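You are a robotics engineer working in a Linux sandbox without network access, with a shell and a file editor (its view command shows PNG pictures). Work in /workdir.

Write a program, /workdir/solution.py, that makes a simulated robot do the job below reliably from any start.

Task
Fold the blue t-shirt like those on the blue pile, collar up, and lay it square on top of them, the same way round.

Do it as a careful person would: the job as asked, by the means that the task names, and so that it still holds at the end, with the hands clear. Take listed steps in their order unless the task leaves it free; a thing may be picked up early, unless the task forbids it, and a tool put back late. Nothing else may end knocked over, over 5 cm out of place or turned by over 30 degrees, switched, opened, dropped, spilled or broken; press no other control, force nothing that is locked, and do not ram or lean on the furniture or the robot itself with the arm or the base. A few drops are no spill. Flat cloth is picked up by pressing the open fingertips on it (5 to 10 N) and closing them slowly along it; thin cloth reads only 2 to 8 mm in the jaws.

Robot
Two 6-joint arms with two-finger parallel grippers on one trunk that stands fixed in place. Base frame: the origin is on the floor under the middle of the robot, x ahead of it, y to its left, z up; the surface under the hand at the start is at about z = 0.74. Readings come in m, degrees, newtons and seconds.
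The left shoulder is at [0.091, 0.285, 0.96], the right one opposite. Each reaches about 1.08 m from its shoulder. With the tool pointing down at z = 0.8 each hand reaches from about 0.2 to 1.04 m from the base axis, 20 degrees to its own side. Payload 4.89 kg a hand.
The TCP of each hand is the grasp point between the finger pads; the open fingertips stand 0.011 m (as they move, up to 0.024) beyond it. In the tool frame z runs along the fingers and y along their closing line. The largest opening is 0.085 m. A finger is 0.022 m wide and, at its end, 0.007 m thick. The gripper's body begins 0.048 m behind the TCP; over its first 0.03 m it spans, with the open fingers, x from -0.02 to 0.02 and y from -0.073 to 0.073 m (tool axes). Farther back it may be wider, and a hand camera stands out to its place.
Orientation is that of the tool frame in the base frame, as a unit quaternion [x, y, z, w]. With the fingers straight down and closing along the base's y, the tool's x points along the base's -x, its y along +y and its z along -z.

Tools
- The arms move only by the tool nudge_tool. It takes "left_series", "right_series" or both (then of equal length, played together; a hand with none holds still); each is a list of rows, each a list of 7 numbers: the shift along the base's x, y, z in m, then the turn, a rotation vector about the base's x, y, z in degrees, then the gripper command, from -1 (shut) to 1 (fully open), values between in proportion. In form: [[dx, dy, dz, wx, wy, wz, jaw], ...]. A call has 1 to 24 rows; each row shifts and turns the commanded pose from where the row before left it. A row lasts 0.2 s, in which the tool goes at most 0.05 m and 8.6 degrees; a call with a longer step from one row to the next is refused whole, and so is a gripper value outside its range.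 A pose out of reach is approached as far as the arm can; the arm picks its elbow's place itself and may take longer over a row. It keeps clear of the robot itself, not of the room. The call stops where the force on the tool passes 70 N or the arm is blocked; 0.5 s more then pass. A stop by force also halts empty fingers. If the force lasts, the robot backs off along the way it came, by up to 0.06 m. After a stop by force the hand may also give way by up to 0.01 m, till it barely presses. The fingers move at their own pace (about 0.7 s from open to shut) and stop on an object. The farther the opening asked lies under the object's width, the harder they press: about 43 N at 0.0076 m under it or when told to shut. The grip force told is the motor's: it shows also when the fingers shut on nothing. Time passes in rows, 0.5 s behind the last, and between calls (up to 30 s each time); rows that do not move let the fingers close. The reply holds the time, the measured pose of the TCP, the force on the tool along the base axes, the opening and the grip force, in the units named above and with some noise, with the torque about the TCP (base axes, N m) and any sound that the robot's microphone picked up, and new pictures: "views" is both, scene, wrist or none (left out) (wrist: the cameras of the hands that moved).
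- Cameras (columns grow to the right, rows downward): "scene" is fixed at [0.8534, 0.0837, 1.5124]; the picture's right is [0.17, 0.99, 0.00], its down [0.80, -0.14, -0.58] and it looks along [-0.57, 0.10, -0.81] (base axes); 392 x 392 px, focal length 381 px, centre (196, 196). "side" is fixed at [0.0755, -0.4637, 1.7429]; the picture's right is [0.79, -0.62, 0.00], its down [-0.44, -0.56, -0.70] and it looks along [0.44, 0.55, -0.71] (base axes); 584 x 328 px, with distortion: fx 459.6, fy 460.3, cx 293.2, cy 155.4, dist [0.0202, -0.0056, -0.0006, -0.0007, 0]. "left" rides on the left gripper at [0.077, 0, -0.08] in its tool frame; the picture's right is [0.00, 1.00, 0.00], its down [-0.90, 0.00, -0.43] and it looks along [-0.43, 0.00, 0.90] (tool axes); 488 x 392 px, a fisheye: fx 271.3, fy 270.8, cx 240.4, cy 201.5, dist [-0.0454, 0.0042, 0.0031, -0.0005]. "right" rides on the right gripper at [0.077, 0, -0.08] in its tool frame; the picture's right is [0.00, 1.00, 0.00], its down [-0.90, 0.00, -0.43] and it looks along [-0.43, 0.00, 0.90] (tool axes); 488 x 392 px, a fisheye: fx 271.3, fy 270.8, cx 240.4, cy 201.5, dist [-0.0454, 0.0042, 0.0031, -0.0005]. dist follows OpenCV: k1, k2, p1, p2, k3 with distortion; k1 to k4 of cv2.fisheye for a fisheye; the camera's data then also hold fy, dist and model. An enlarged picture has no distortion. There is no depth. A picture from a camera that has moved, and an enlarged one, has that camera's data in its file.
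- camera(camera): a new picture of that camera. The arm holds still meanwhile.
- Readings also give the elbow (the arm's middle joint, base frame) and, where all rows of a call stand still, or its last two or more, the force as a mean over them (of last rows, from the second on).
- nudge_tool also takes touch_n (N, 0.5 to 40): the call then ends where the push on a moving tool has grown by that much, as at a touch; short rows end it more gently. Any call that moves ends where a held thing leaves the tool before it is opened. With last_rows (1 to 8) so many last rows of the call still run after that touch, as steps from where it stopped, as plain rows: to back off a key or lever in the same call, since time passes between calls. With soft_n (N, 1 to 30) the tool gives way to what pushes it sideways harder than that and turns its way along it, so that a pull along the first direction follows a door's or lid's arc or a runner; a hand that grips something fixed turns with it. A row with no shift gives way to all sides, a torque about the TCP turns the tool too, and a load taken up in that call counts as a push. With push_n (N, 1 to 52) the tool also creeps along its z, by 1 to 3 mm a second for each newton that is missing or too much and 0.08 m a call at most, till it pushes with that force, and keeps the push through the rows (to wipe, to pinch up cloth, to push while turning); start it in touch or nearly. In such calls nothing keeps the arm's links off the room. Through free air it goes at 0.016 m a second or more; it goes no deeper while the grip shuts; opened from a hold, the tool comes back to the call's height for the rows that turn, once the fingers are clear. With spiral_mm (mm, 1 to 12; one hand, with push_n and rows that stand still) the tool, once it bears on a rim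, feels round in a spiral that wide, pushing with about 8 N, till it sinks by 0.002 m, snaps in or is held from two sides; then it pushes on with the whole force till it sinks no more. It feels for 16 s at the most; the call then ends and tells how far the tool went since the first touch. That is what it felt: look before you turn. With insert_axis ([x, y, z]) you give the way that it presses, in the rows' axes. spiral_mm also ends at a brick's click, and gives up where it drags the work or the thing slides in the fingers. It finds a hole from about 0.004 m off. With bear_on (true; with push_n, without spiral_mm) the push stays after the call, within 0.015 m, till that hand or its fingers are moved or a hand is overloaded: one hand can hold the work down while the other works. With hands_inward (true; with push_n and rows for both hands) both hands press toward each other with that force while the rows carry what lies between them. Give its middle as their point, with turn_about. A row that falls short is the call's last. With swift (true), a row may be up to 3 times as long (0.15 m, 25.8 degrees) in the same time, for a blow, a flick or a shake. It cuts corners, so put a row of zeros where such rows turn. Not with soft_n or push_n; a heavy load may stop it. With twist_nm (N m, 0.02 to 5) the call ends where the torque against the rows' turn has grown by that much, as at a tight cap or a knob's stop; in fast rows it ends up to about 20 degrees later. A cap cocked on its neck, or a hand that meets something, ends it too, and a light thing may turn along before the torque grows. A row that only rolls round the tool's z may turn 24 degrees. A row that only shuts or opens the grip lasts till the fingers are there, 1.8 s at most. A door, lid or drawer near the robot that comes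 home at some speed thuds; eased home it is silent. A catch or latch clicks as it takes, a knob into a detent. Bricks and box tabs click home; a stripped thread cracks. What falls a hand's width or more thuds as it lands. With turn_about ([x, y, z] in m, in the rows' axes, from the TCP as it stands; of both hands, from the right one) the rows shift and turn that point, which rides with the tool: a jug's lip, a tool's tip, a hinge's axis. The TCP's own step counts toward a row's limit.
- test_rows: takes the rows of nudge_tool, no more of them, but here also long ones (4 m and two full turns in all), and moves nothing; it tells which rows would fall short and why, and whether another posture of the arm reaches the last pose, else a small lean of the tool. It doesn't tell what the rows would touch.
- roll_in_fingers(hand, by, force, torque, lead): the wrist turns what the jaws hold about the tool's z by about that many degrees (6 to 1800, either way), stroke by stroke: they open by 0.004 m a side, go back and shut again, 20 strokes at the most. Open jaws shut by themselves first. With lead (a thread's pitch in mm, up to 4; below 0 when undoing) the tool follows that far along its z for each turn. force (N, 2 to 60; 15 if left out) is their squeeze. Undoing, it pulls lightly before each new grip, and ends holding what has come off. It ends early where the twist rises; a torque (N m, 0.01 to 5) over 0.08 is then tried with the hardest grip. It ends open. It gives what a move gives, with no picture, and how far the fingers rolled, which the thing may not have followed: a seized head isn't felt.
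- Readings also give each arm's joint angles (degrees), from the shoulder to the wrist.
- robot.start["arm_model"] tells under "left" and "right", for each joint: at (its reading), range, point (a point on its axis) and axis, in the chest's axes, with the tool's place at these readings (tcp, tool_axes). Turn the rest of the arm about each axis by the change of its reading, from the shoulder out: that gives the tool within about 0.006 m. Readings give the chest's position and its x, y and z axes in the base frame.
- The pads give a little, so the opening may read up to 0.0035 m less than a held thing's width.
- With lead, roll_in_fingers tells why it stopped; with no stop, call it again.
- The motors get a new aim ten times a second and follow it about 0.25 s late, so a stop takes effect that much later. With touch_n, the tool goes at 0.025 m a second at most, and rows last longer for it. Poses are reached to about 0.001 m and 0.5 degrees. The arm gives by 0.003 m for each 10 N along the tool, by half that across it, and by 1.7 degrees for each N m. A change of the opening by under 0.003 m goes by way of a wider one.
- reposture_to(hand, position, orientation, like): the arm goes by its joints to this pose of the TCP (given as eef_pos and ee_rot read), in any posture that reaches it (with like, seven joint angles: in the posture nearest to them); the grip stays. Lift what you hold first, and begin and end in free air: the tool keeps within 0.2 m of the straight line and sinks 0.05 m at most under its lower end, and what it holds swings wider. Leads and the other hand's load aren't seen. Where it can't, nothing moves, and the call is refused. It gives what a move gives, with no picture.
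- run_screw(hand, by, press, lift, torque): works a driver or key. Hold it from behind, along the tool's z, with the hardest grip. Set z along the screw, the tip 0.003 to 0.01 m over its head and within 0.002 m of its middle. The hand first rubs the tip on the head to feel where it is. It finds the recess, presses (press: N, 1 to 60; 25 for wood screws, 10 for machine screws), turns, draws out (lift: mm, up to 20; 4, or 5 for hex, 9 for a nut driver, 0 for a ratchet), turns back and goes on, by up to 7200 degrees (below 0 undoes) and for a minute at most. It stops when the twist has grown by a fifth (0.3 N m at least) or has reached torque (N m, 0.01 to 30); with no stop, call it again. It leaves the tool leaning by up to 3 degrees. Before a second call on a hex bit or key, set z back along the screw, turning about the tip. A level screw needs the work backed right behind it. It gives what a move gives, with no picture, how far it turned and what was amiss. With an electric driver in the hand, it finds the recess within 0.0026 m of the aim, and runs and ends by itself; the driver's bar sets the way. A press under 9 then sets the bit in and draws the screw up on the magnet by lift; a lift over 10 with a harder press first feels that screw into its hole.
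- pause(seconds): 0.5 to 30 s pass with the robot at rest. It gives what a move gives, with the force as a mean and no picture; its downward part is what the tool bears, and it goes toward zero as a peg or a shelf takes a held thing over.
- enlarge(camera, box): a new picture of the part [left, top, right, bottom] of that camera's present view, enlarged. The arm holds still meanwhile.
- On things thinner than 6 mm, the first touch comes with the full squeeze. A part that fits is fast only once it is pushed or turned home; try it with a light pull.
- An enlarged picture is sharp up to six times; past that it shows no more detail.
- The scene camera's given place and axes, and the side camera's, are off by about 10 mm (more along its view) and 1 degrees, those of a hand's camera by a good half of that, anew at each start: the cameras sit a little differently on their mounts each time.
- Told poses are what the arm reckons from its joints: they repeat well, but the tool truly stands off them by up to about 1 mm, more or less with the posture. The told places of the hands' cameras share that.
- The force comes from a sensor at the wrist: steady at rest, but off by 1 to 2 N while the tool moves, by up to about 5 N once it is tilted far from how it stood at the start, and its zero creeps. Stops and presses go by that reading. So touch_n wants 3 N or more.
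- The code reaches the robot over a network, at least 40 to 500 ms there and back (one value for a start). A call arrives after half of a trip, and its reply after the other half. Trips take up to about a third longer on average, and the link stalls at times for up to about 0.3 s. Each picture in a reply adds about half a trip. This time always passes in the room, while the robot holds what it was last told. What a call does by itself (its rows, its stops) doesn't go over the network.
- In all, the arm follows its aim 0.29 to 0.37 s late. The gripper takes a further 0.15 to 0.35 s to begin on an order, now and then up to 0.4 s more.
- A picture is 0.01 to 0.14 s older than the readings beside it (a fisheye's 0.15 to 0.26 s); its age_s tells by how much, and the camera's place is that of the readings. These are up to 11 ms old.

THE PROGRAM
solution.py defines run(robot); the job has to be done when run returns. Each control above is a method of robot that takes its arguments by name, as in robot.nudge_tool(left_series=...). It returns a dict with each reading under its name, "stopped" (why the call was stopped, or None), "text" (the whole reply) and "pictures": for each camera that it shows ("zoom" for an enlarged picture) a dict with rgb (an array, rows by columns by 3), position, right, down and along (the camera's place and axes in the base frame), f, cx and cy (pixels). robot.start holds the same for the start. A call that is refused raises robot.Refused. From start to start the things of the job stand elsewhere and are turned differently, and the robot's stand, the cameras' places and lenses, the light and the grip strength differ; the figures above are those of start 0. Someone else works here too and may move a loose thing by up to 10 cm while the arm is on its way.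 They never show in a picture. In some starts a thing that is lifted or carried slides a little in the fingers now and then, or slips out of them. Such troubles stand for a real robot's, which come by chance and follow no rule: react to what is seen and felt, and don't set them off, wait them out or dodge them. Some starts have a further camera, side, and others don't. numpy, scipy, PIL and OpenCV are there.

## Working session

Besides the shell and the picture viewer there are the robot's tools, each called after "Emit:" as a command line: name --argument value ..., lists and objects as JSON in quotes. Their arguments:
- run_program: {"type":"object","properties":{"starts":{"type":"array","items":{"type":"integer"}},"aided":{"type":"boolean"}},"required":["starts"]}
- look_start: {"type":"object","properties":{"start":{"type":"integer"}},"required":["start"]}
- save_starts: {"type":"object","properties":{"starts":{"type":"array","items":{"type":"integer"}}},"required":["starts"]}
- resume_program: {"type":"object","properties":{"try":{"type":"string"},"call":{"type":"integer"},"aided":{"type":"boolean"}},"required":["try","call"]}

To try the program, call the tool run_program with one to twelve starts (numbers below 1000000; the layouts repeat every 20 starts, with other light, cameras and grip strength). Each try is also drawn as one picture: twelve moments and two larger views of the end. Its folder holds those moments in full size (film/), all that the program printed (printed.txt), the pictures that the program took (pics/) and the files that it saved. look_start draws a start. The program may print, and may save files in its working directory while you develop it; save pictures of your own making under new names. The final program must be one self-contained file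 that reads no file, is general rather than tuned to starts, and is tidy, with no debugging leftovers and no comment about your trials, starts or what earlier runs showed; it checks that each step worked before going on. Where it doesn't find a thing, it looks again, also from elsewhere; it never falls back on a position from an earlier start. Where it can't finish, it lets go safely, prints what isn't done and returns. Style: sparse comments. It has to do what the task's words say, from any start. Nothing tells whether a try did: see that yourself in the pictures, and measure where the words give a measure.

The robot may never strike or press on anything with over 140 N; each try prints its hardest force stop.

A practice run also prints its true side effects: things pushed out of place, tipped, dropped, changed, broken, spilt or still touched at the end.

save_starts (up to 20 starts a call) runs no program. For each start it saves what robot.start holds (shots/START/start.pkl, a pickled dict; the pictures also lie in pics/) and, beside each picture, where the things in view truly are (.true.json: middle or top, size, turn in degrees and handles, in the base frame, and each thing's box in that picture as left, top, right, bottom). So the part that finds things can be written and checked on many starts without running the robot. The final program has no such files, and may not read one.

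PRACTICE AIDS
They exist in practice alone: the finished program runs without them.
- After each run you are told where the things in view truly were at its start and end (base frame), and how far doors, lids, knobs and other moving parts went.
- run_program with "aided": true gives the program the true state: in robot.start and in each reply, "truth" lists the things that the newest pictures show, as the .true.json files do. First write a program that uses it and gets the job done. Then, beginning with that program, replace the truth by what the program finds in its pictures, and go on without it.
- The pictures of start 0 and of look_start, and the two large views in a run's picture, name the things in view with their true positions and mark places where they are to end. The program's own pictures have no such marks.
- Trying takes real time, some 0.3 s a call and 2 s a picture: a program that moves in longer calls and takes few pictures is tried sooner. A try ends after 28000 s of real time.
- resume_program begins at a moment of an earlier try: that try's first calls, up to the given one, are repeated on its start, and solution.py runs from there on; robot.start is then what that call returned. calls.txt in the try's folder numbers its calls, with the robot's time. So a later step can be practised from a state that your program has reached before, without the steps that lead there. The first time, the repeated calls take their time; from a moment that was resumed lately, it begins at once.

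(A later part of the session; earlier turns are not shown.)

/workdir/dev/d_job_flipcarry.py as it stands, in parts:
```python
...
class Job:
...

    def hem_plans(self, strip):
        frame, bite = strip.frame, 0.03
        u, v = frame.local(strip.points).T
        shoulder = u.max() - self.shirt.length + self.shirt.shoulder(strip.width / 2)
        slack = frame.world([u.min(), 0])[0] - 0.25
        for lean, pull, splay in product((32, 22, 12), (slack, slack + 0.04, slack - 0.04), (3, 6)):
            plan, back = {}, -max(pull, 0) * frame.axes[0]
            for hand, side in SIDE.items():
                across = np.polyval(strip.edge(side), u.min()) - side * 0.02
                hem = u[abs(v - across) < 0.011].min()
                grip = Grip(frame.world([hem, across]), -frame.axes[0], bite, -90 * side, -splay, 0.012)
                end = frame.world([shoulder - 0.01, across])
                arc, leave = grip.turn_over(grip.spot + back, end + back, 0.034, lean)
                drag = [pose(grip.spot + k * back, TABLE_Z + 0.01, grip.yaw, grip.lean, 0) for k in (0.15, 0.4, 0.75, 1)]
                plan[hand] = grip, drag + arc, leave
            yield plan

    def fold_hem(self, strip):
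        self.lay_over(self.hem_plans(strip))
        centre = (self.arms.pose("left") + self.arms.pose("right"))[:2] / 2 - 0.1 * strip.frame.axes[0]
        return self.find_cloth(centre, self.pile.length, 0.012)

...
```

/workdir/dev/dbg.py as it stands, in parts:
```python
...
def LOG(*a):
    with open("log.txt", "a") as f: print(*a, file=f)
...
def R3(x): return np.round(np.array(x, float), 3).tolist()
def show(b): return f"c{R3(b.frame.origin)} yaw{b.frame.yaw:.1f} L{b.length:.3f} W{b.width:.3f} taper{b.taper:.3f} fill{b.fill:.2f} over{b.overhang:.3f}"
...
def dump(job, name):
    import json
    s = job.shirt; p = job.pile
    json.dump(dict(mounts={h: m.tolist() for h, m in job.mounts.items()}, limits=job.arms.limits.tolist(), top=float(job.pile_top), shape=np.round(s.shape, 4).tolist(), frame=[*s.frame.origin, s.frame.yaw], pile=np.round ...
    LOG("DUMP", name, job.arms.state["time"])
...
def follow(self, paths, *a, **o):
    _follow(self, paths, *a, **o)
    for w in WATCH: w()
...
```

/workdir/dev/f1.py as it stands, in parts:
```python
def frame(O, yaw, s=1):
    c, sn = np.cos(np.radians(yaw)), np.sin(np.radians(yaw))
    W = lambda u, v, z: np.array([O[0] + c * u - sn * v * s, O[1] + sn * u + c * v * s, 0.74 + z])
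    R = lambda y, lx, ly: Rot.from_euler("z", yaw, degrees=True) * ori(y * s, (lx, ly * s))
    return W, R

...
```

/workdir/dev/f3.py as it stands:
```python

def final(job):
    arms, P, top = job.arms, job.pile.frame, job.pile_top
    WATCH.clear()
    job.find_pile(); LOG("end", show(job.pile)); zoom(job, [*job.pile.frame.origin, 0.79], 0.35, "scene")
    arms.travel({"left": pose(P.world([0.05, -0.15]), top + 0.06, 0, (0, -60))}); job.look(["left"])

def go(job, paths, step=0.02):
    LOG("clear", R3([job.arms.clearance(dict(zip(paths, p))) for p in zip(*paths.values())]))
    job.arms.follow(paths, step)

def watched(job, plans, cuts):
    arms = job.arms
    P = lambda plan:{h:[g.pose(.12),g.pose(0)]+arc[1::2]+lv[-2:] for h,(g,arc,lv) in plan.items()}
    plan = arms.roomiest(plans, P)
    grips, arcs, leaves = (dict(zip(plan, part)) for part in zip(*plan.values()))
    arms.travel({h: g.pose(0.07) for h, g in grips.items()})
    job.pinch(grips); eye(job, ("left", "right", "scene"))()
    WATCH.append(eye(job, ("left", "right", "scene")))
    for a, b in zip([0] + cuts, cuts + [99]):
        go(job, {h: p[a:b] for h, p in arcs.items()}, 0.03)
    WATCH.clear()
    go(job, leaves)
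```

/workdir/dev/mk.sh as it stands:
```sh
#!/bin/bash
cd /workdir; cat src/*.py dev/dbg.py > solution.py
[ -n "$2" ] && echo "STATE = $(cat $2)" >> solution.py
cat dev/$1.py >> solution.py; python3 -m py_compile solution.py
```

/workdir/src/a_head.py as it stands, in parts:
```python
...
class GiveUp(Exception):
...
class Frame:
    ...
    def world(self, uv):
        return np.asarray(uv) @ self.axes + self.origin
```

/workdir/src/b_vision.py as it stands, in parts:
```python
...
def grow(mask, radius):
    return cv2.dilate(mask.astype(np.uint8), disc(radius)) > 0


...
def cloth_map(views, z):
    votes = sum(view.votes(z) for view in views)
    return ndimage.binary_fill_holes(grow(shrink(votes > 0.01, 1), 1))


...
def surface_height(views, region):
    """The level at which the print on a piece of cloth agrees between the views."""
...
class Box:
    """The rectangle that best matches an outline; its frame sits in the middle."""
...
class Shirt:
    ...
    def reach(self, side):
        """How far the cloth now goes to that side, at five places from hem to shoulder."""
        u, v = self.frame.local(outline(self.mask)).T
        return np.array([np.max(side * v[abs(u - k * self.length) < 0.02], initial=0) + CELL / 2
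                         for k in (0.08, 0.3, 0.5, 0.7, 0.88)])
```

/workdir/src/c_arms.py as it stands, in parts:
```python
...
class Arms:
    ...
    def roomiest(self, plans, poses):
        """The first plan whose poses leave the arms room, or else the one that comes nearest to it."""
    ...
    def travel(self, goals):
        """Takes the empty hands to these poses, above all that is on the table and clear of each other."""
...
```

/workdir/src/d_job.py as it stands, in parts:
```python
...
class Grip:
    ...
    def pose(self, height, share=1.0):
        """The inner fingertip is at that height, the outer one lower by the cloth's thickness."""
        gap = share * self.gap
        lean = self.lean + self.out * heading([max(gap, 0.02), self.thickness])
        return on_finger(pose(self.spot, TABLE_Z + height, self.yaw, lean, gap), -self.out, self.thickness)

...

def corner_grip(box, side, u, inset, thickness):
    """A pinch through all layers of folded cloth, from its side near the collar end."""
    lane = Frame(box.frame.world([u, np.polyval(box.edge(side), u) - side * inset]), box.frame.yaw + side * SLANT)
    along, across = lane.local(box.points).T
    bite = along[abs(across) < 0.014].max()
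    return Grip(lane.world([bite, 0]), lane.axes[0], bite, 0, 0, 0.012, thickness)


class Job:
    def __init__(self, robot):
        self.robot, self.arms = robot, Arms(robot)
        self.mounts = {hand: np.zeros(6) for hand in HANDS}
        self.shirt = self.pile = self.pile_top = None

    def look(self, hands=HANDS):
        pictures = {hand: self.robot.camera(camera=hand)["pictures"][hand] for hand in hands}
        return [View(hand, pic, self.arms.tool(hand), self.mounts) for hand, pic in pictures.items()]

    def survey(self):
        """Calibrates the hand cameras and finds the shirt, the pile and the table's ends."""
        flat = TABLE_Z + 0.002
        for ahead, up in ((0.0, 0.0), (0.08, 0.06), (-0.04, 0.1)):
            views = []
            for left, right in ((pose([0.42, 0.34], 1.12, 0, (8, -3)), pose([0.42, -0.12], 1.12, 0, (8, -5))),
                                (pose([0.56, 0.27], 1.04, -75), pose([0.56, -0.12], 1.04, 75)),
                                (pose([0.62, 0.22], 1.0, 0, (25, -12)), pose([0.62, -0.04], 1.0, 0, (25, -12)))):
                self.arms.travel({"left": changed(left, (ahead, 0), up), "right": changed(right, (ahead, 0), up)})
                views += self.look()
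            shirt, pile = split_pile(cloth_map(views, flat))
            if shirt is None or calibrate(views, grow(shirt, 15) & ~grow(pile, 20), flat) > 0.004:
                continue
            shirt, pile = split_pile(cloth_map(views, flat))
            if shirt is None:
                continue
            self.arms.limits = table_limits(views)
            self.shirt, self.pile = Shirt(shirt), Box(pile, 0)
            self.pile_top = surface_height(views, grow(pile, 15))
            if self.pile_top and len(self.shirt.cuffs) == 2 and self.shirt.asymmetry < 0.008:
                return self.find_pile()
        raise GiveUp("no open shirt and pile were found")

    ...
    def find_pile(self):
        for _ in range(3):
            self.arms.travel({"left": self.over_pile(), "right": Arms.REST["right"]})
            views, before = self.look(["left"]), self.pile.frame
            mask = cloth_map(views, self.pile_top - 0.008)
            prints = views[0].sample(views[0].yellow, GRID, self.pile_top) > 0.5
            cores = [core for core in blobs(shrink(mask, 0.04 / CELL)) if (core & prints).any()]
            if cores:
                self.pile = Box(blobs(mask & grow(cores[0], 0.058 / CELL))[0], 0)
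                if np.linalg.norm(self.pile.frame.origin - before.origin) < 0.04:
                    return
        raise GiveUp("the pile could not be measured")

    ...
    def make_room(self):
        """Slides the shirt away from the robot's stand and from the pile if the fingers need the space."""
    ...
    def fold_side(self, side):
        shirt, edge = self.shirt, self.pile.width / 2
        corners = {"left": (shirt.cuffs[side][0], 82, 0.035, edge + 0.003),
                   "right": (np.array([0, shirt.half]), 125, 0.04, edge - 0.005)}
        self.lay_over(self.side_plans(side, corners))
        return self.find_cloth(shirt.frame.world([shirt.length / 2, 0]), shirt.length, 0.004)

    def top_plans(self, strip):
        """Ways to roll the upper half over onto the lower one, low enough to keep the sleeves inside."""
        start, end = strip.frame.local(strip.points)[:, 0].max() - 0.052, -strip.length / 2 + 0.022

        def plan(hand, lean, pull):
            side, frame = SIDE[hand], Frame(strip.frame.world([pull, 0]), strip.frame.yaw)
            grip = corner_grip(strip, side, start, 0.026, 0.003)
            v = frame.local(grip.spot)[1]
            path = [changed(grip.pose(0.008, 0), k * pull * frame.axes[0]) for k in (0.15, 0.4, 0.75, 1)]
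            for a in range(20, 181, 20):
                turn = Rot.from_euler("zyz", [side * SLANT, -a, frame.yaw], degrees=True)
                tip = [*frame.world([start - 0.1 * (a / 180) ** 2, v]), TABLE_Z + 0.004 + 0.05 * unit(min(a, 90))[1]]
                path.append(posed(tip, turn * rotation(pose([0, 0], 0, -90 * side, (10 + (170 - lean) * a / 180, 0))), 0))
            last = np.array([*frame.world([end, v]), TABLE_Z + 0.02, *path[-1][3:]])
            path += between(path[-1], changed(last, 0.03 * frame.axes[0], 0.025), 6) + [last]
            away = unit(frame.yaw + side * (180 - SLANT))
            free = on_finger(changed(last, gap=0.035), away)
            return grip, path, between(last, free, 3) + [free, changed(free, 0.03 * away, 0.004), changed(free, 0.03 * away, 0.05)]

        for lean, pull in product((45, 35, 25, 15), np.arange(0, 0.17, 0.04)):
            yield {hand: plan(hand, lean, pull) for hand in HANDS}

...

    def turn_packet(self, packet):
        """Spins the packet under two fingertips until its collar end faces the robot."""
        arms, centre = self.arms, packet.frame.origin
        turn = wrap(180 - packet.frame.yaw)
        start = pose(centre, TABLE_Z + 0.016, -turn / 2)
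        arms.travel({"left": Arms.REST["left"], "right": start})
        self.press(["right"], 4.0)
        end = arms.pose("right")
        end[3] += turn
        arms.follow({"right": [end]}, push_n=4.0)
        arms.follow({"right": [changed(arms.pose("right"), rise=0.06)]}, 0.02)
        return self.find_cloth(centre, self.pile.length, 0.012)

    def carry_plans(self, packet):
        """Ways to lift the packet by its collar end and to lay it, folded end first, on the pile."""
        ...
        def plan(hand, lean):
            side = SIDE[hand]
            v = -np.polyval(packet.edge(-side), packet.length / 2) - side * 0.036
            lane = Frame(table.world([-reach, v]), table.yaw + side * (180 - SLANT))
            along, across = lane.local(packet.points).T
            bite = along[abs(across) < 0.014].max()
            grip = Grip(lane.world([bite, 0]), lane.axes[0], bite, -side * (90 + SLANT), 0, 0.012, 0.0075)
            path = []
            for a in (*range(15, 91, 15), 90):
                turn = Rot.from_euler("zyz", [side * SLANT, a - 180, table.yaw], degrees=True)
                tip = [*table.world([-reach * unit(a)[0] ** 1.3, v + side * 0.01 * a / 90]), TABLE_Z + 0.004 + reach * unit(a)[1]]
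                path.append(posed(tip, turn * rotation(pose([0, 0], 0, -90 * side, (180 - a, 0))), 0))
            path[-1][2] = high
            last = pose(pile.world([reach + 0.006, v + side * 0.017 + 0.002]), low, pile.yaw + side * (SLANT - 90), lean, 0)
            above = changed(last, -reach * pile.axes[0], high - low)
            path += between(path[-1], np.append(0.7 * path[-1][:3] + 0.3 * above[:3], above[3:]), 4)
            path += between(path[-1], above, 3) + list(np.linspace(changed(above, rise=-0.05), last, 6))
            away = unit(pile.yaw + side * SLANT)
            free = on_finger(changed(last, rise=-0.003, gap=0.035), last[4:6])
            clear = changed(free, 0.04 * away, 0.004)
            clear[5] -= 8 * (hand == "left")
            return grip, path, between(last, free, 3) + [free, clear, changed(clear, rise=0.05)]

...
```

```bash
cd /workdir; python3 - <<'EOF'
import re
s=open('src/d_job.py').read()
old=open('dev/d_job_flipcarry.py').read()
hem=old[old.index("    def hem_plans"):old.index("    def turn_packet")]
hem=hem.replace("-splay, 0.012)","-splay, 0.012, 0.003)")
s=s[:s.index("    def top_plans")]+hem+s[s.index("    def turn_packet"):]
s=s[:s.index("def corner_grip")]+s[s.index("class Job:"):]
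s=s.replace("pile.world([reach + 0.006, v + side * 0.017 + 0.002])","pile.world([reach, v + side * 0.017 - 0.008])")
s=s.replace("""            self.pile_top = surface_height(views, grow(pile, 15))
            if self.pile_top and""","""            level = surface_height(views, grow(pile, 15))
            if level and""").replace("""                return self.find_pile()
        raise GiveUp("no open""","""                self.pile_top = level + 0.008
                return self.find_pile()
        raise GiveUp("no open""").replace("cloth_map(views, self.pile_top - 0.008)","cloth_map(views, self.pile_top - 0.016)")
open('src/d_job.py','w').write(s)
EOF
cat dev/f3.py > dev/e17.py; cat >> dev/e17.py <<'EOF'

_pinch = Job.pinch
def pinch(self, grips):
    self.look(); _pinch(self, grips)
Job.pinch = pinch

def run(robot):
    job = Job(robot); job.survey(); s = job.shirt; arms = job.arms
    LOG("mounts", {h: R3(m * 1000) for h, m in job.mounts.items()}, "limits", job.arms.limits, "top", job.pile_top, show(job.pile))
    job.make_room(); s = job.shirt
    LOG("shirt", R3(s.frame.origin), s.frame.yaw, s.length, s.half, s.asymmetry); dump(job, "s0")
    m = job.fold_side(-1)
    LOG("misfit", s.follow(m, 1), R3(s.frame.origin), s.frame.yaw, "reach", R3(s.reach(-1)), R3(s.reach(1))); dump(job, "s1")
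    strip = Box(job.fold_side(1), 0)
    LOG("strip", show(strip)); dump(job, "s2")
    packet = Box(job.fold_hem(strip), 0)
    LOG("packet", show(packet)); dump(job, "s3")
    job.find_pile(); LOG("pile", show(job.pile))
    packet = Box(job.turn_packet(packet), 180)
    LOG("packet", show(packet)); dump(job, "s4")
    P = lambda plan:{h:[g.pose(.12),g.pose(0)]+arc[1::2]+lv[-2:] for h,(g,arc,lv) in plan.items()}
    plan = arms.roomiest(job.carry_plans(packet), P)
    grips, arcs, leaves = (dict(zip(plan, part)) for part in zip(*plan.values()))
    arms.travel({h: g.pose(0.07) for h, g in grips.items()})
    job.pinch(grips)
    for a, b in ((0, 7), (7, 14), (14, 99)):
        go(job, {h: p[a:b] for h, p in arcs.items()}, 0.03); job.look()
    dump(job, "s5")
    go(job, leaves)
    final(job)
EOF
bash dev/mk.sh e17
```

```text
(no output)
```

Emit:
run_program --starts '[0,1,2,3,4,5,6,7,8,9,10,11]' --aided true

```text
start 0: the program ran to its end; ended at 168 s after 79 calls; force stops 0; side effects: none; picture: runs/024_start0/film.png
truly, at the start (base frame, m): blue t-shirt middle [0.548, 0.139, 0.742], its own corners (two of the hem, then the upper outer ends) [[0.314, -0.024, 0.742], [0.319, 0.309, 0.742], [0.666, 0.39, 0.743], [0.659, -0.115, 0.743]], the middle of its top edge [0.751, 0.136, 0.742], 100% lying open; folded blue t-shirt middle [0.497, 0.495, 0.771], turned -88.0 degrees; folded blue t-shirt middle [0.507, 0.5, 0.75], turned -91.0 degrees; white order tray middle [0.5, -0.285, 0.76], turned -90.0 degrees
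truly, at the end (base frame, m): blue t-shirt middle [0.49, 0.497, 0.797], its own corners (two of the hem, then the upper outer ends) [[0.593, 0.516, 0.795], [0.594, 0.496, 0.795], [0.509, 0.554, 0.793], [0.51, 0.448, 0.8]], the middle of its top edge [0.588, 0.5, 0.8], 23% lying open; folded blue t-shirt middle [0.497, 0.495, 0.771], turned -88.0 degrees; folded blue t-shirt middle [0.507, 0.5, 0.75], turned -91.0 degrees; white order tray middle [0.5, -0.285, 0.76], turned -90.0 degrees

start 1: the program ran to its end; ended at 146 s after 84 calls; force stops 0; side effects: none; picture: runs/024_start1/film.png
truly, at the start (base frame, m): blue t-shirt middle [0.607, 0.122, 0.742], its own corners (two of the hem, then the upper outer ends) [[0.376, -0.046, 0.742], [0.375, 0.287, 0.742], [0.721, 0.375, 0.743], [0.723, -0.13, 0.743]], the middle of its top edge [0.81, 0.123, 0.742], 100% lying open; folded blue t-shirt middle [0.454, 0.545, 0.771], turned -88.0 degrees; white order tray middle [0.5, -0.285, 0.76], turned -90.0 degrees; folded blue t-shirt middle [0.464, 0.55, 0.75], turned -91.0 degrees
truly, at the end (base frame, m): blue t-shirt middle [0.448, 0.552, 0.794], its own corners (two of the hem, then the upper outer ends) [[0.555, 0.579, 0.8], [0.548, 0.549, 0.792], [0.456, 0.605, 0.791], [0.462, 0.511, 0.794]], the middle of its top edge [0.538, 0.562, 0.799], 25% lying open; folded blue t-shirt middle [0.454, 0.545, 0.771], turned -88.0 degrees; folded blue t-shirt middle [0.464, 0.55, 0.75], turned -91.0 degrees; white order tray middle [0.5, -0.285, 0.76], turned -90.0 degrees

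start 2: the program ran to its end; ended at 160 s after 92 calls; force stops 0; side effects: none; picture: runs/024_start2/film.png
truly, at the start (base frame, m): blue t-shirt middle [0.434, 0.031, 0.742], its own corners (two of the hem, then the upper outer ends) [[0.208, -0.143, 0.742], [0.197, 0.19, 0.742], [0.541, 0.287, 0.743], [0.557, -0.217, 0.743]], the middle of its top edge [0.637, 0.038, 0.742], 100% lying open; white order tray middle [0.4, -0.385, 0.76], turned -90.0 degrees; folded blue t-shirt middle [0.353, 0.444, 0.771], turned -84.0 degrees; folded blue t-shirt middle [0.365, 0.453, 0.75], turned -86.0 degrees
truly, at the end (base frame, m): blue t-shirt middle [0.346, 0.449, 0.796], its own corners (two of the hem, then the upper outer ends) [[0.451, 0.493, 0.8], [0.45, 0.445, 0.801], [0.355, 0.493, 0.791], [0.359, 0.394, 0.803]], the middle of its top edge [0.438, 0.455, 0.79], 25% lying open; folded blue t-shirt middle [0.353, 0.444, 0.771], turned -84.0 degrees; folded blue t-shirt middle [0.365, 0.453, 0.75], turned -86.0 degrees; white order tray middle [0.4, -0.385, 0.76], turned -90.0 degrees

start 3: the program ran to its end; ended at 158 s after 82 calls; force stops 0; side effects: none; picture: runs/024_start3/film.png
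truly, at the start (base frame, m): blue t-shirt middle [0.592, 0.057, 0.742], its own corners (two of the hem, then the upper outer ends) [[0.368, -0.119, 0.742], [0.354, 0.213, 0.742], [0.696, 0.314, 0.743], [0.718, -0.19, 0.743]], the middle of its top edge [0.795, 0.066, 0.742], 100% lying open; folded blue t-shirt middle [0.571, 0.452, 0.771], turned -82.0 degrees; folded blue t-shirt middle [0.582, 0.463, 0.75], turned -84.0 degrees; white order tray middle [0.5, -0.335, 0.76], turned -90.0 degrees
truly, at the end (base frame, m): blue t-shirt middle [0.568, 0.442, 0.794], its own corners (two of the hem, then the upper outer ends) [[0.664, 0.455, 0.797], [0.677, 0.415, 0.791], [0.593, 0.493, 0.792], [0.581, 0.396, 0.797]], the middle of its top edge [0.667, 0.45, 0.796], 25% lying open; folded blue t-shirt middle [0.571, 0.452, 0.771], turned -82.0 degrees; folded blue t-shirt middle [0.582, 0.463, 0.75], turned -84.0 degrees; white order tray middle [0.5, -0.335, 0.76], turned -90.0 degrees

start 4: the program ran to its end; ended at 147 s after 82 calls; force stops 0; side effects: none; picture: runs/024_start4/film.png
truly, at the start (base frame, m): blue t-shirt middle [0.501, 0.02, 0.742], its own corners (two of the hem, then the upper outer ends) [[0.289, -0.171, 0.742], [0.253, 0.16, 0.742], [0.588, 0.283, 0.743], [0.643, -0.219, 0.743]], the middle of its top edge [0.703, 0.042, 0.742], 100% lying open; folded blue t-shirt middle [0.484, 0.4, 0.771], turned -79.0 degrees; folded blue t-shirt middle [0.494, 0.412, 0.75], turned -81.0 degrees; white order tray middle [0.4, -0.385, 0.76], turned -90.0 degrees
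truly, at the end (base frame, m): blue t-shirt middle [0.478, 0.417, 0.795], its own corners (two of the hem, then the upper outer ends) [[0.576, 0.456, 0.798], [0.58, 0.423, 0.798], [0.487, 0.47, 0.79], [0.497, 0.358, 0.798]], the middle of its top edge [0.571, 0.443, 0.807], 25% lying open; folded blue t-shirt middle [0.484, 0.4, 0.771], turned -79.0 degrees; folded blue t-shirt middle [0.494, 0.412, 0.75], turned -81.0 degrees; white order tray middle [0.4, -0.385, 0.76], turned -90.0 degrees

start 5: the program ran to its end; ended at 139 s after 82 calls; force stops 0; side effects: none; picture: runs/024_start5/film.png
truly, at the start (base frame, m): blue t-shirt middle [0.501, 0.064, 0.742], its own corners (two of the hem, then the upper outer ends) [[0.287, -0.124, 0.742], [0.255, 0.207, 0.742], [0.591, 0.326, 0.743], [0.64, -0.177, 0.743]], the middle of its top edge [0.703, 0.083, 0.742], 100% lying open; folded blue t-shirt middle [0.442, 0.458, 0.771], turned -75.0 degrees; folded blue t-shirt middle [0.452, 0.47, 0.75], turned -78.0 degrees; white order tray middle [0.4, -0.335, 0.76], turned -90.0 degrees
truly, at the end (base frame, m): blue t-shirt middle [0.436, 0.471, 0.795], its own corners (two of the hem, then the upper outer ends) [[0.541, 0.521, 0.795], [0.54, 0.494, 0.804], [0.438, 0.523, 0.791], [0.457, 0.417, 0.797]], the middle of its top edge [0.525, 0.493, 0.797], 26% lying open; folded blue t-shirt middle [0.442, 0.458, 0.771], turned -75.0 degrees; folded blue t-shirt middle [0.452, 0.47, 0.75], turned -78.0 degrees; white order tray middle [0.4, -0.335, 0.76], turned -90.0 degrees

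start 6: the program ran to its end; ended at 155 s after 83 calls; force stops 0; side effects: none; picture: runs/024_start6/film.png
truly, at the start (base frame, m): blue t-shirt middle [0.527, 0.03, 0.742], its own corners (two of the hem, then the upper outer ends) [[0.305, -0.148, 0.742], [0.287, 0.184, 0.742], [0.628, 0.289, 0.743], [0.654, -0.215, 0.742]], the middle of its top edge [0.73, 0.041, 0.742], 100% lying open; folded blue t-shirt middle [0.398, 0.418, 0.771], turned -98.0 degrees; folded blue t-shirt middle [0.408, 0.415, 0.75], turned -100.0 degrees; white order tray middle [0.45, -0.385, 0.76], turned -90.0 degrees
truly, at the end (base frame, m): blue t-shirt middle [0.393, 0.422, 0.796], its own corners (two of the hem, then the upper outer ends) [[0.495, 0.426, 0.797], [0.49, 0.384, 0.792], [0.419, 0.463, 0.799], [0.392, 0.375, 0.798]], the middle of its top edge [0.489, 0.404, 0.793], 25% lying open; folded blue t-shirt middle [0.398, 0.418, 0.771], turned -98.0 degrees; folded blue t-shirt middle [0.408, 0.415, 0.75], turned -100.0 degrees; white order tray middle [0.45, -0.385, 0.76], turned -90.0 degrees

start 7: the program ran to its end; ended at 140 s after 81 calls; force stops 0; side effects: none; picture: runs/024_start7/film.png
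truly, at the start (base frame, m): blue t-shirt middle [0.49, 0.013, 0.742], its own corners (two of the hem, then the upper outer ends) [[0.252, -0.144, 0.742], [0.265, 0.188, 0.742], [0.615, 0.26, 0.743], [0.594, -0.244, 0.742]], the middle of its top edge [0.693, 0.005, 0.742], 100% lying open; folded blue t-shirt middle [0.537, 0.415, 0.771], turned -105.0 degrees; folded blue t-shirt middle [0.547, 0.415, 0.75], turned -108.0 degrees; white order tray middle [0.45, -0.385, 0.76], turned -90.0 degrees
truly, at the end (base frame, m): blue t-shirt middle [0.54, 0.431, 0.794], its own corners (two of the hem, then the upper outer ends) [[0.655, 0.426, 0.797], [0.638, 0.396, 0.803], [0.564, 0.466, 0.791], [0.526, 0.379, 0.802]], the middle of its top edge [0.621, 0.409, 0.792], 26% lying open; folded blue t-shirt middle [0.537, 0.415, 0.771], turned -105.0 degrees; folded blue t-shirt middle [0.547, 0.415, 0.75], turned -108.0 degrees; white order tray middle [0.45, -0.385, 0.76], turned -90.0 degrees

start 8: the program ran to its end; ended at 155 s after 85 calls; force stops 0; side effects: none; picture: runs/024_start8/film.png
truly, at the start (base frame, m): blue t-shirt middle [0.499, 0.003, 0.742], its own corners (two of the hem, then the upper outer ends) [[0.267, -0.163, 0.742], [0.268, 0.17, 0.742], [0.614, 0.255, 0.743], [0.614, -0.25, 0.743]], the middle of its top edge [0.702, 0.003, 0.742], 100% lying open; folded blue t-shirt middle [0.455, 0.395, 0.771], turned -96.0 degrees; white order tray middle [0.45, -0.385, 0.76], turned -90.0 degrees; folded blue t-shirt middle [0.465, 0.392, 0.75], turned -98.0 degrees
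truly, at the end (base frame, m): blue t-shirt middle [0.449, 0.399, 0.794], its own corners (two of the hem, then the upper outer ends) [[0.558, 0.409, 0.795], [0.553, 0.371, 0.792], [0.466, 0.446, 0.79], [0.451, 0.342, 0.795]], the middle of its top edge [0.551, 0.388, 0.792], 25% lying open; folded blue t-shirt middle [0.455, 0.395, 0.771], turned -96.0 degrees; folded blue t-shirt middle [0.465, 0.392, 0.75], turned -98.0 degrees; white order tray middle [0.45, -0.385, 0.76], turned -90.0 degrees

start 9: the program ran to its end; ended at 173 s after 83 calls; force stops 0; side effects: none; picture: runs/024_start9/film.png
truly, at the start (base frame, m): blue t-shirt middle [0.562, 0.011, 0.742], its own corners (two of the hem, then the upper outer ends) [[0.341, -0.169, 0.742], [0.321, 0.163, 0.742], [0.661, 0.27, 0.743], [0.693, -0.233, 0.743]], the middle of its top edge [0.764, 0.024, 0.742], 100% lying open; folded blue t-shirt middle [0.471, 0.42, 0.771], turned -86.0 degrees; folded blue t-shirt middle [0.483, 0.426, 0.75], turned -88.0 degrees; white order tray middle [0.45, -0.385, 0.76], turned -90.0 degrees
truly, at the end (base frame, m): blue t-shirt middle [0.471, 0.427, 0.794], its own corners (two of the hem, then the upper outer ends) [[0.569, 0.455, 0.799], [0.567, 0.417, 0.79], [0.493, 0.48, 0.791], [0.486, 0.385, 0.795]], the middle of its top edge [0.571, 0.439, 0.803], 26% lying open; folded blue t-shirt middle [0.471, 0.42, 0.771], turned -86.0 degrees; folded blue t-shirt middle [0.483, 0.426, 0.75], turned -88.0 degrees; white order tray middle [0.45, -0.385, 0.76], turned -90.0 degrees

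start 10: the program ran to its end; ended at 185 s after 92 calls; force stops 0; side effects: none; picture: runs/024_start10/film.png
truly, at the start (base frame, m): blue t-shirt middle [0.42, 0.02, 0.742], its own corners (two of the hem, then the upper outer ends) [[0.186, -0.143, 0.742], [0.191, 0.19, 0.742], [0.539, 0.271, 0.743], [0.531, -0.234, 0.743]], the middle of its top edge [0.623, 0.017, 0.742], 100% lying open; folded blue t-shirt middle [0.377, 0.427, 0.771], turned -83.0 degrees; folded blue t-shirt middle [0.389, 0.436, 0.75], turned -86.0 degrees; white order tray middle [0.4, -0.385, 0.76], turned -90.0 degrees
truly, at the end (base frame, m): blue t-shirt middle [0.369, 0.437, 0.794], its own corners (two of the hem, then the upper outer ends) [[0.471, 0.481, 0.797], [0.469, 0.44, 0.794], [0.381, 0.483, 0.791], [0.385, 0.39, 0.795]], the middle of its top edge [0.467, 0.459, 0.806], 26% lying open; folded blue t-shirt middle [0.377, 0.427, 0.771], turned -83.0 degrees; folded blue t-shirt middle [0.389, 0.436, 0.75], turned -86.0 degrees; white order tray middle [0.4, -0.385, 0.76], turned -90.0 degrees

start 11: the program ran to its end; ended at 155 s after 82 calls; force stops 0; side effects: none; picture: runs/024_start11/film.png
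truly, at the start (base frame, m): blue t-shirt middle [0.521, 0.037, 0.742], its own corners (two of the hem, then the upper outer ends) [[0.285, -0.124, 0.742], [0.294, 0.209, 0.742], [0.642, 0.286, 0.743], [0.629, -0.218, 0.743]], the middle of its top edge [0.724, 0.032, 0.742], 100% lying open; folded blue t-shirt middle [0.401, 0.429, 0.771], turned -79.0 degrees; white order tray middle [0.45, -0.385, 0.76], turned -90.0 degrees; folded blue t-shirt middle [0.411, 0.441, 0.75], turned -81.0 degrees
truly, at the end (base frame, m): blue t-shirt middle [0.4, 0.447, 0.795], its own corners (two of the hem, then the upper outer ends) [[0.498, 0.483, 0.794], [0.5, 0.47, 0.801], [0.405, 0.508, 0.794], [0.426, 0.396, 0.796]], the middle of its top edge [0.483, 0.479, 0.815], 24% lying open; folded blue t-shirt middle [0.401, 0.429, 0.771], turned -79.0 degrees; folded blue t-shirt middle [0.411, 0.441, 0.75], turned -81.0 degrees; white order tray middle [0.45, -0.385, 0.76], turned -90.0 degrees
```

```bash
cd /workdir; for d in runs/024*; do echo $d; grep -E '^(misfit|strip|packet|pile|end)' $d/log.txt; tail -3 $d/printed.txt; done
```

```text
runs/024_start0
misfit 0.00237392934250455 [0.311, 0.136] -1.3747688676576122 reach [0.084, 0.085, 0.082, 0.085, 0.088] [0.164, 0.166, 0.166, 0.257, 0.202]
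strip c[0.527, 0.137] yaw-0.8 L0.427 W0.166 taper0.011 fill0.99 over0.011
packet c[0.593, 0.13] yaw-0.5 L0.206 W0.173 taper0.015 fill1.00 over0.006
pile c[0.494, 0.495] yaw2.9 L0.215 W0.180 taper0.012 fill0.99 over0.007
packet c[0.595, 0.128] yaw183.8 L0.211 W0.173 taper0.011 fill0.99 over0.007
end c[0.498, 0.498] yaw1.0 L0.222 W0.187 taper-0.007 fill0.99 over0.010
runs/024_start1
misfit 0.002330066352535684 [0.37, 0.114] 0.3631494822860506 reach [0.081, 0.083, 0.084, 0.087, 0.087] [0.167, 0.167, 0.166, 0.257, 0.203]
strip c[0.589, 0.123] yaw0.2 L0.430 W0.175 taper0.003 fill1.01 over0.010
packet c[0.592, 0.118] yaw-0.8 L0.209 W0.179 taper0.006 fill1.00 over0.006
pile c[0.449, 0.547] yaw2.8 L0.215 W0.179 taper0.012 fill0.99 over0.006
packet c[0.593, 0.118] yaw184.3 L0.215 W0.176 taper0.010 fill0.99 over0.007
end c[0.454, 0.553] yaw4.2 L0.227 W0.197 taper-0.005 fill0.98 over0.004
runs/024_start10
misfit 0.0018717051076105771 [0.273, 0.021] -1.2941765858052061 reach [0.091, 0.091, 0.09, 0.089, 0.088] [0.165, 0.165, 0.165, 0.257, 0.202]
strip c[0.491, 0.021] yaw0.4 L0.435 W0.181 taper-0.003 fill1.01 over0.008
packet c[0.592, 0.021] yaw0.6 L0.211 W0.181 taper0.004 fill1.00 over0.007
pile c[0.372, 0.429] yaw8.0 L0.216 W0.181 taper0.012 fill0.99 over0.006
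packet c[0.591, 0.022] yaw173.8 L0.215 W0.180 taper0.000 fill1.00 over0.007
end c[0.377, 0.439] yaw8.6 L0.228 W0.203 taper0.005 fill0.99 over0.011
runs/024_start11
misfit 0.0017248077407910948 [0.285, 0.037] -1.1541918735571846 reach [0.083, 0.085, 0.085, 0.087, 0.088] [0.165, 0.165, 0.165, 0.255, 0.204]
strip c[0.503, 0.037] yaw-0.8 L0.433 W0.171 taper0.007 fill1.01 over0.008
packet c[0.588, 0.033] yaw-0.5 L0.209 W0.173 taper0.007 fill1.01 over0.009
pile c[0.395, 0.428] yaw12.7 L0.213 W0.178 taper0.013 fill0.99 over0.006
packet c[0.586, 0.033] yaw184.6 L0.213 W0.173 taper0.006 fill1.00 over0.007
end c[0.402, 0.444] yaw14.5 L0.236 W0.202 taper-0.001 fill0.97 over0.006
runs/024_start2
misfit 0.002077981292048471 [0.26, 0.023] 1.27345890610706 reach [0.086, 0.086, 0.086, 0.088, 0.09] [0.165, 0.165, 0.165, 0.256, 0.199]
strip c[0.477, 0.034] yaw2.0 L0.435 W0.174 taper0.002 fill1.01 over0.009
packet c[0.587, 0.038] yaw2.0 L0.211 W0.176 taper0.008 fill1.00 over0.005
pile c[0.348, 0.446] yaw6.9 L0.214 W0.178 taper0.013 fill0.99 over0.006
packet c[0.589, 0.04] yaw175.3 L0.213 W0.175 taper0.011 fill1.01 over0.009
end c[0.354, 0.453] yaw6.8 L0.227 W0.198 taper0.012 fill0.98 over0.006
runs/024_start3
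misfit 0.0019330923311847248 [0.357, 0.041] 2.2882645703721076 reach [0.086, 0.088, 0.087, 0.087, 0.089] [0.167, 0.167, 0.167, 0.257, 0.201]
strip c[0.574, 0.055] yaw2.8 L0.434 W0.177 taper0.005 fill1.01 over0.009
packet c[0.594, 0.052] yaw1.4 L0.210 W0.179 taper0.006 fill1.00 over0.008
pile c[0.567, 0.453] yaw8.9 L0.215 W0.180 taper0.013 fill0.99 over0.007
packet c[0.596, 0.05] yaw176.2 L0.214 W0.179 taper0.007 fill1.00 over0.008
end c[0.574, 0.446] yaw2.9 L0.230 W0.201 taper0.009 fill0.98 over0.006
runs/024_start4
misfit 0.0021737745487313354 [0.267, -0.014] 5.973912559612507 reach [0.087, 0.088, 0.086, 0.086, 0.087] [0.167, 0.167, 0.167, 0.258, 0.201]
strip c[0.483, 0.015] yaw7.1 L0.433 W0.172 taper0.000 fill1.01 over0.007
packet c[0.583, 0.028] yaw7.0 L0.209 W0.174 taper0.012 fill1.00 over0.007
pile c[0.479, 0.4] yaw12.2 L0.214 W0.179 taper0.011 fill0.99 over0.005
packet c[0.583, 0.028] yaw175.2 L0.213 W0.172 taper0.006 fill1.00 over0.007
end c[0.484, 0.414] yaw12.3 L0.231 W0.204 taper0.005 fill0.98 over0.006
runs/024_start5
misfit 0.002144507205223988 [0.268, 0.035] 5.330412264218835 reach [0.084, 0.086, 0.086, 0.088, 0.089] [0.167, 0.167, 0.166, 0.256, 0.2]
strip c[0.484, 0.062] yaw5.4 L0.433 W0.174 taper0.006 fill1.01 over0.008
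packet c[0.586, 0.072] yaw4.8 L0.210 W0.176 taper0.006 fill1.00 over0.004
pile c[0.438, 0.457] yaw15.5 L0.213 W0.178 taper0.013 fill0.99 over0.007
packet c[0.588, 0.071] yaw177.2 L0.211 W0.175 taper0.007 fill1.00 over0.006
end c[0.446, 0.472] yaw18.9 L0.237 W0.198 taper0.006 fill0.97 over0.008
runs/024_start6
misfit 0.00188679454178579 [0.292, 0.011] 2.835308191783036 reach [0.083, 0.086, 0.085, 0.087, 0.088] [0.167, 0.167, 0.167, 0.257, 0.203]
strip c[0.51, 0.028] yaw4.7 L0.435 W0.174 taper0.007 fill1.01 over0.008
packet c[0.592, 0.034] yaw5.9 L0.209 W0.177 taper0.006 fill1.00 over0.005
pile c[0.395, 0.421] yaw-7.2 L0.215 W0.180 taper0.014 fill0.99 over0.006
packet c[0.592, 0.033] yaw176.3 L0.210 W0.176 taper0.007 fill1.00 over0.008
end c[0.398, 0.424] yaw-11.4 L0.221 W0.205 taper0.003 fill0.98 over0.011
runs/024_start7
misfit 0.0019207190446147967 [0.256, 0.018] -2.0763693672605834 reach [0.085, 0.086, 0.087, 0.088, 0.089] [0.166, 0.165, 0.166, 0.255, 0.199]
strip c[0.473, 0.015] yaw-2.1 L0.434 W0.178 taper0.003 fill1.01 over0.009
packet c[0.589, 0.012] yaw-2.1 L0.209 W0.180 taper0.007 fill1.01 over0.004
pile c[0.534, 0.419] yaw-14.4 L0.216 W0.181 taper0.013 fill0.99 over0.006
packet c[0.591, 0.012] yaw184.6 L0.212 W0.179 taper0.009 fill1.00 over0.005
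end c[0.548, 0.43] yaw-12.7 L0.237 W0.209 taper0.012 fill0.97 over0.007
runs/024_start8
misfit 0.0022061252089458634 [0.265, -0.004] -0.4550446564339884 reach [0.083, 0.084, 0.083, 0.084, 0.086] [0.166, 0.164, 0.165, 0.256, 0.202]
strip c[0.482, 0.001] yaw-0.2 L0.432 W0.170 taper0.004 fill1.01 over0.008
packet c[0.589, -0.001] yaw0.6 L0.209 W0.173 taper0.008 fill1.00 over0.006
pile c[0.451, 0.396] yaw-4.9 L0.214 W0.179 taper0.015 fill0.99 over0.007
packet c[0.589, -0.004] yaw175.5 L0.213 W0.172 taper0.007 fill1.00 over0.009
end c[0.458, 0.398] yaw-6.3 L0.227 W0.196 taper0.000 fill1.00 over0.007
runs/024_start9
misfit 0.0019033720435012612 [0.329, -0.01] 3.416514504702808 reach [0.084, 0.086, 0.086, 0.087, 0.087] [0.168, 0.167, 0.167, 0.258, 0.201]
strip c[0.545, 0.011] yaw3.9 L0.433 W0.178 taper0.007 fill1.01 over0.010
packet c[0.597, 0.006] yaw3.2 L0.214 W0.182 taper0.009 fill1.00 over0.007
pile c[0.467, 0.421] yaw4.9 L0.214 W0.180 taper0.014 fill0.99 over0.007
packet c[0.597, 0.01] yaw173.7 L0.219 W0.180 taper0.007 fill0.99 over0.009
end c[0.476, 0.431] yaw5.7 L0.234 W0.201 taper0.001 fill0.98 over0.008
```

```bash
cd /workdir; cat > dev/ends.py <<'EOF'
import sys,glob,cv2,numpy as np,re
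run=sys.argv[1]; kind=sys.argv[2]; k=int(sys.argv[3])
ds=sorted(glob.glob(f'/workdir/runs/{run}*'),key=lambda d:int(d.split('start')[1]))
ims=[]
for d in ds:
    f=sorted(glob.glob(d+f'/pics/*_{kind}.png'))[k]; im=cv2.imread(f)
    if len(sys.argv)>4:
        x,y,r=map(int,sys.argv[4].split(',')); im=im[max(0,y-r):y+r,max(0,x-r):x+r]
    im=cv2.resize(im,(400,400),interpolation=cv2.INTER_CUBIC); cv2.putText(im,d.split('start')[1],(3,20),0,.7,(0,0,255),2); ims.append(im)
while len(ims)%4: ims.append(0*ims[0])
cv2.imwrite('/workdir/my/'+(sys.argv[5] if len(sys.argv)>5 else 's')+'.png',np.vstack([np.hstack(ims[i:i+4]) for i in range(0,len(ims),4)]))
EOF
python3 dev/ends.py 024 left -2 240,185,125; python3 dev/ends.py 024 left -1 290,125,125 s2; for d in runs/024*; do echo $d $(grep TRUTH $d/log.txt | tail -1 | sed "s/'//g; s/, /,/g" | cut -c1-130); done
```

```text
runs/024_start0 TRUTH {corners: [[0.401,0.581,0.794],[0.403,0.406,0.801],[0.595,0.438,0.784],[0.585,0.58,0.79]],top_z: 0.823,own_corners: [[0.5
runs/024_start1 TRUTH {corners: [[0.354,0.625,0.798],[0.364,0.46,0.792],[0.563,0.485,0.793],[0.552,0.641,0.782]],top_z: 0.821,own_corners: [[0.
runs/024_start10 TRUTH {corners: [[0.262,0.514,0.786],[0.292,0.33,0.787],[0.488,0.377,0.786],[0.46,0.54,0.789]],top_z: 0.815,own_corners: [[0.47
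runs/024_start11 TRUTH {corners: [[0.29,0.498,0.796],[0.335,0.34,0.802],[0.527,0.41,0.782],[0.483,0.556,0.783]],top_z: 0.823,own_corners: [[0.49
runs/024_start2 TRUTH {corners: [[0.252,0.524,0.805],[0.273,0.353,0.791],[0.473,0.4,0.794],[0.441,0.554,0.784]],top_z: 0.821,own_corners: [[0.4
runs/024_start3 TRUTH {corners: [[0.47,0.526,0.789],[0.482,0.349,0.784],[0.679,0.357,0.789],[0.677,0.517,0.783]],top_z: 0.819,own_corners: [[0.
runs/024_start4 TRUTH {corners: [[0.37,0.476,0.799],[0.408,0.315,0.788],[0.602,0.381,0.785],[0.564,0.523,0.78]],top_z: 0.819,own_corners: [[0.5
runs/024_start5 TRUTH {corners: [[0.333,0.533,0.805],[0.375,0.363,0.794],[0.567,0.458,0.792],[0.514,0.593,0.781]],top_z: 0.818,own_corners: [[0
runs/024_start6 TRUTH {corners: [[0.294,0.348,0.79],[0.481,0.319,0.786],[0.509,0.49,0.791],[0.323,0.523,0.796]],top_z: 0.822,own_corners: [[0.4
runs/024_start7 TRUTH {corners: [[0.435,0.36,0.789],[0.642,0.338,0.783],[0.668,0.497,0.777],[0.48,0.54,0.789]],top_z: 0.817,own_corners: [[0.65
runs/024_start8 TRUTH {corners: [[0.349,0.325,0.803],[0.552,0.304,0.788],[0.566,0.473,0.781],[0.372,0.497,0.789]],top_z: 0.816,own_corners: [[0
runs/024_start9 TRUTH {corners: [[0.371,0.5,0.8],[0.388,0.323,0.784],[0.585,0.352,0.789],[0.572,0.518,0.789]],top_z: 0.818,own_corners: [[0.569
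```

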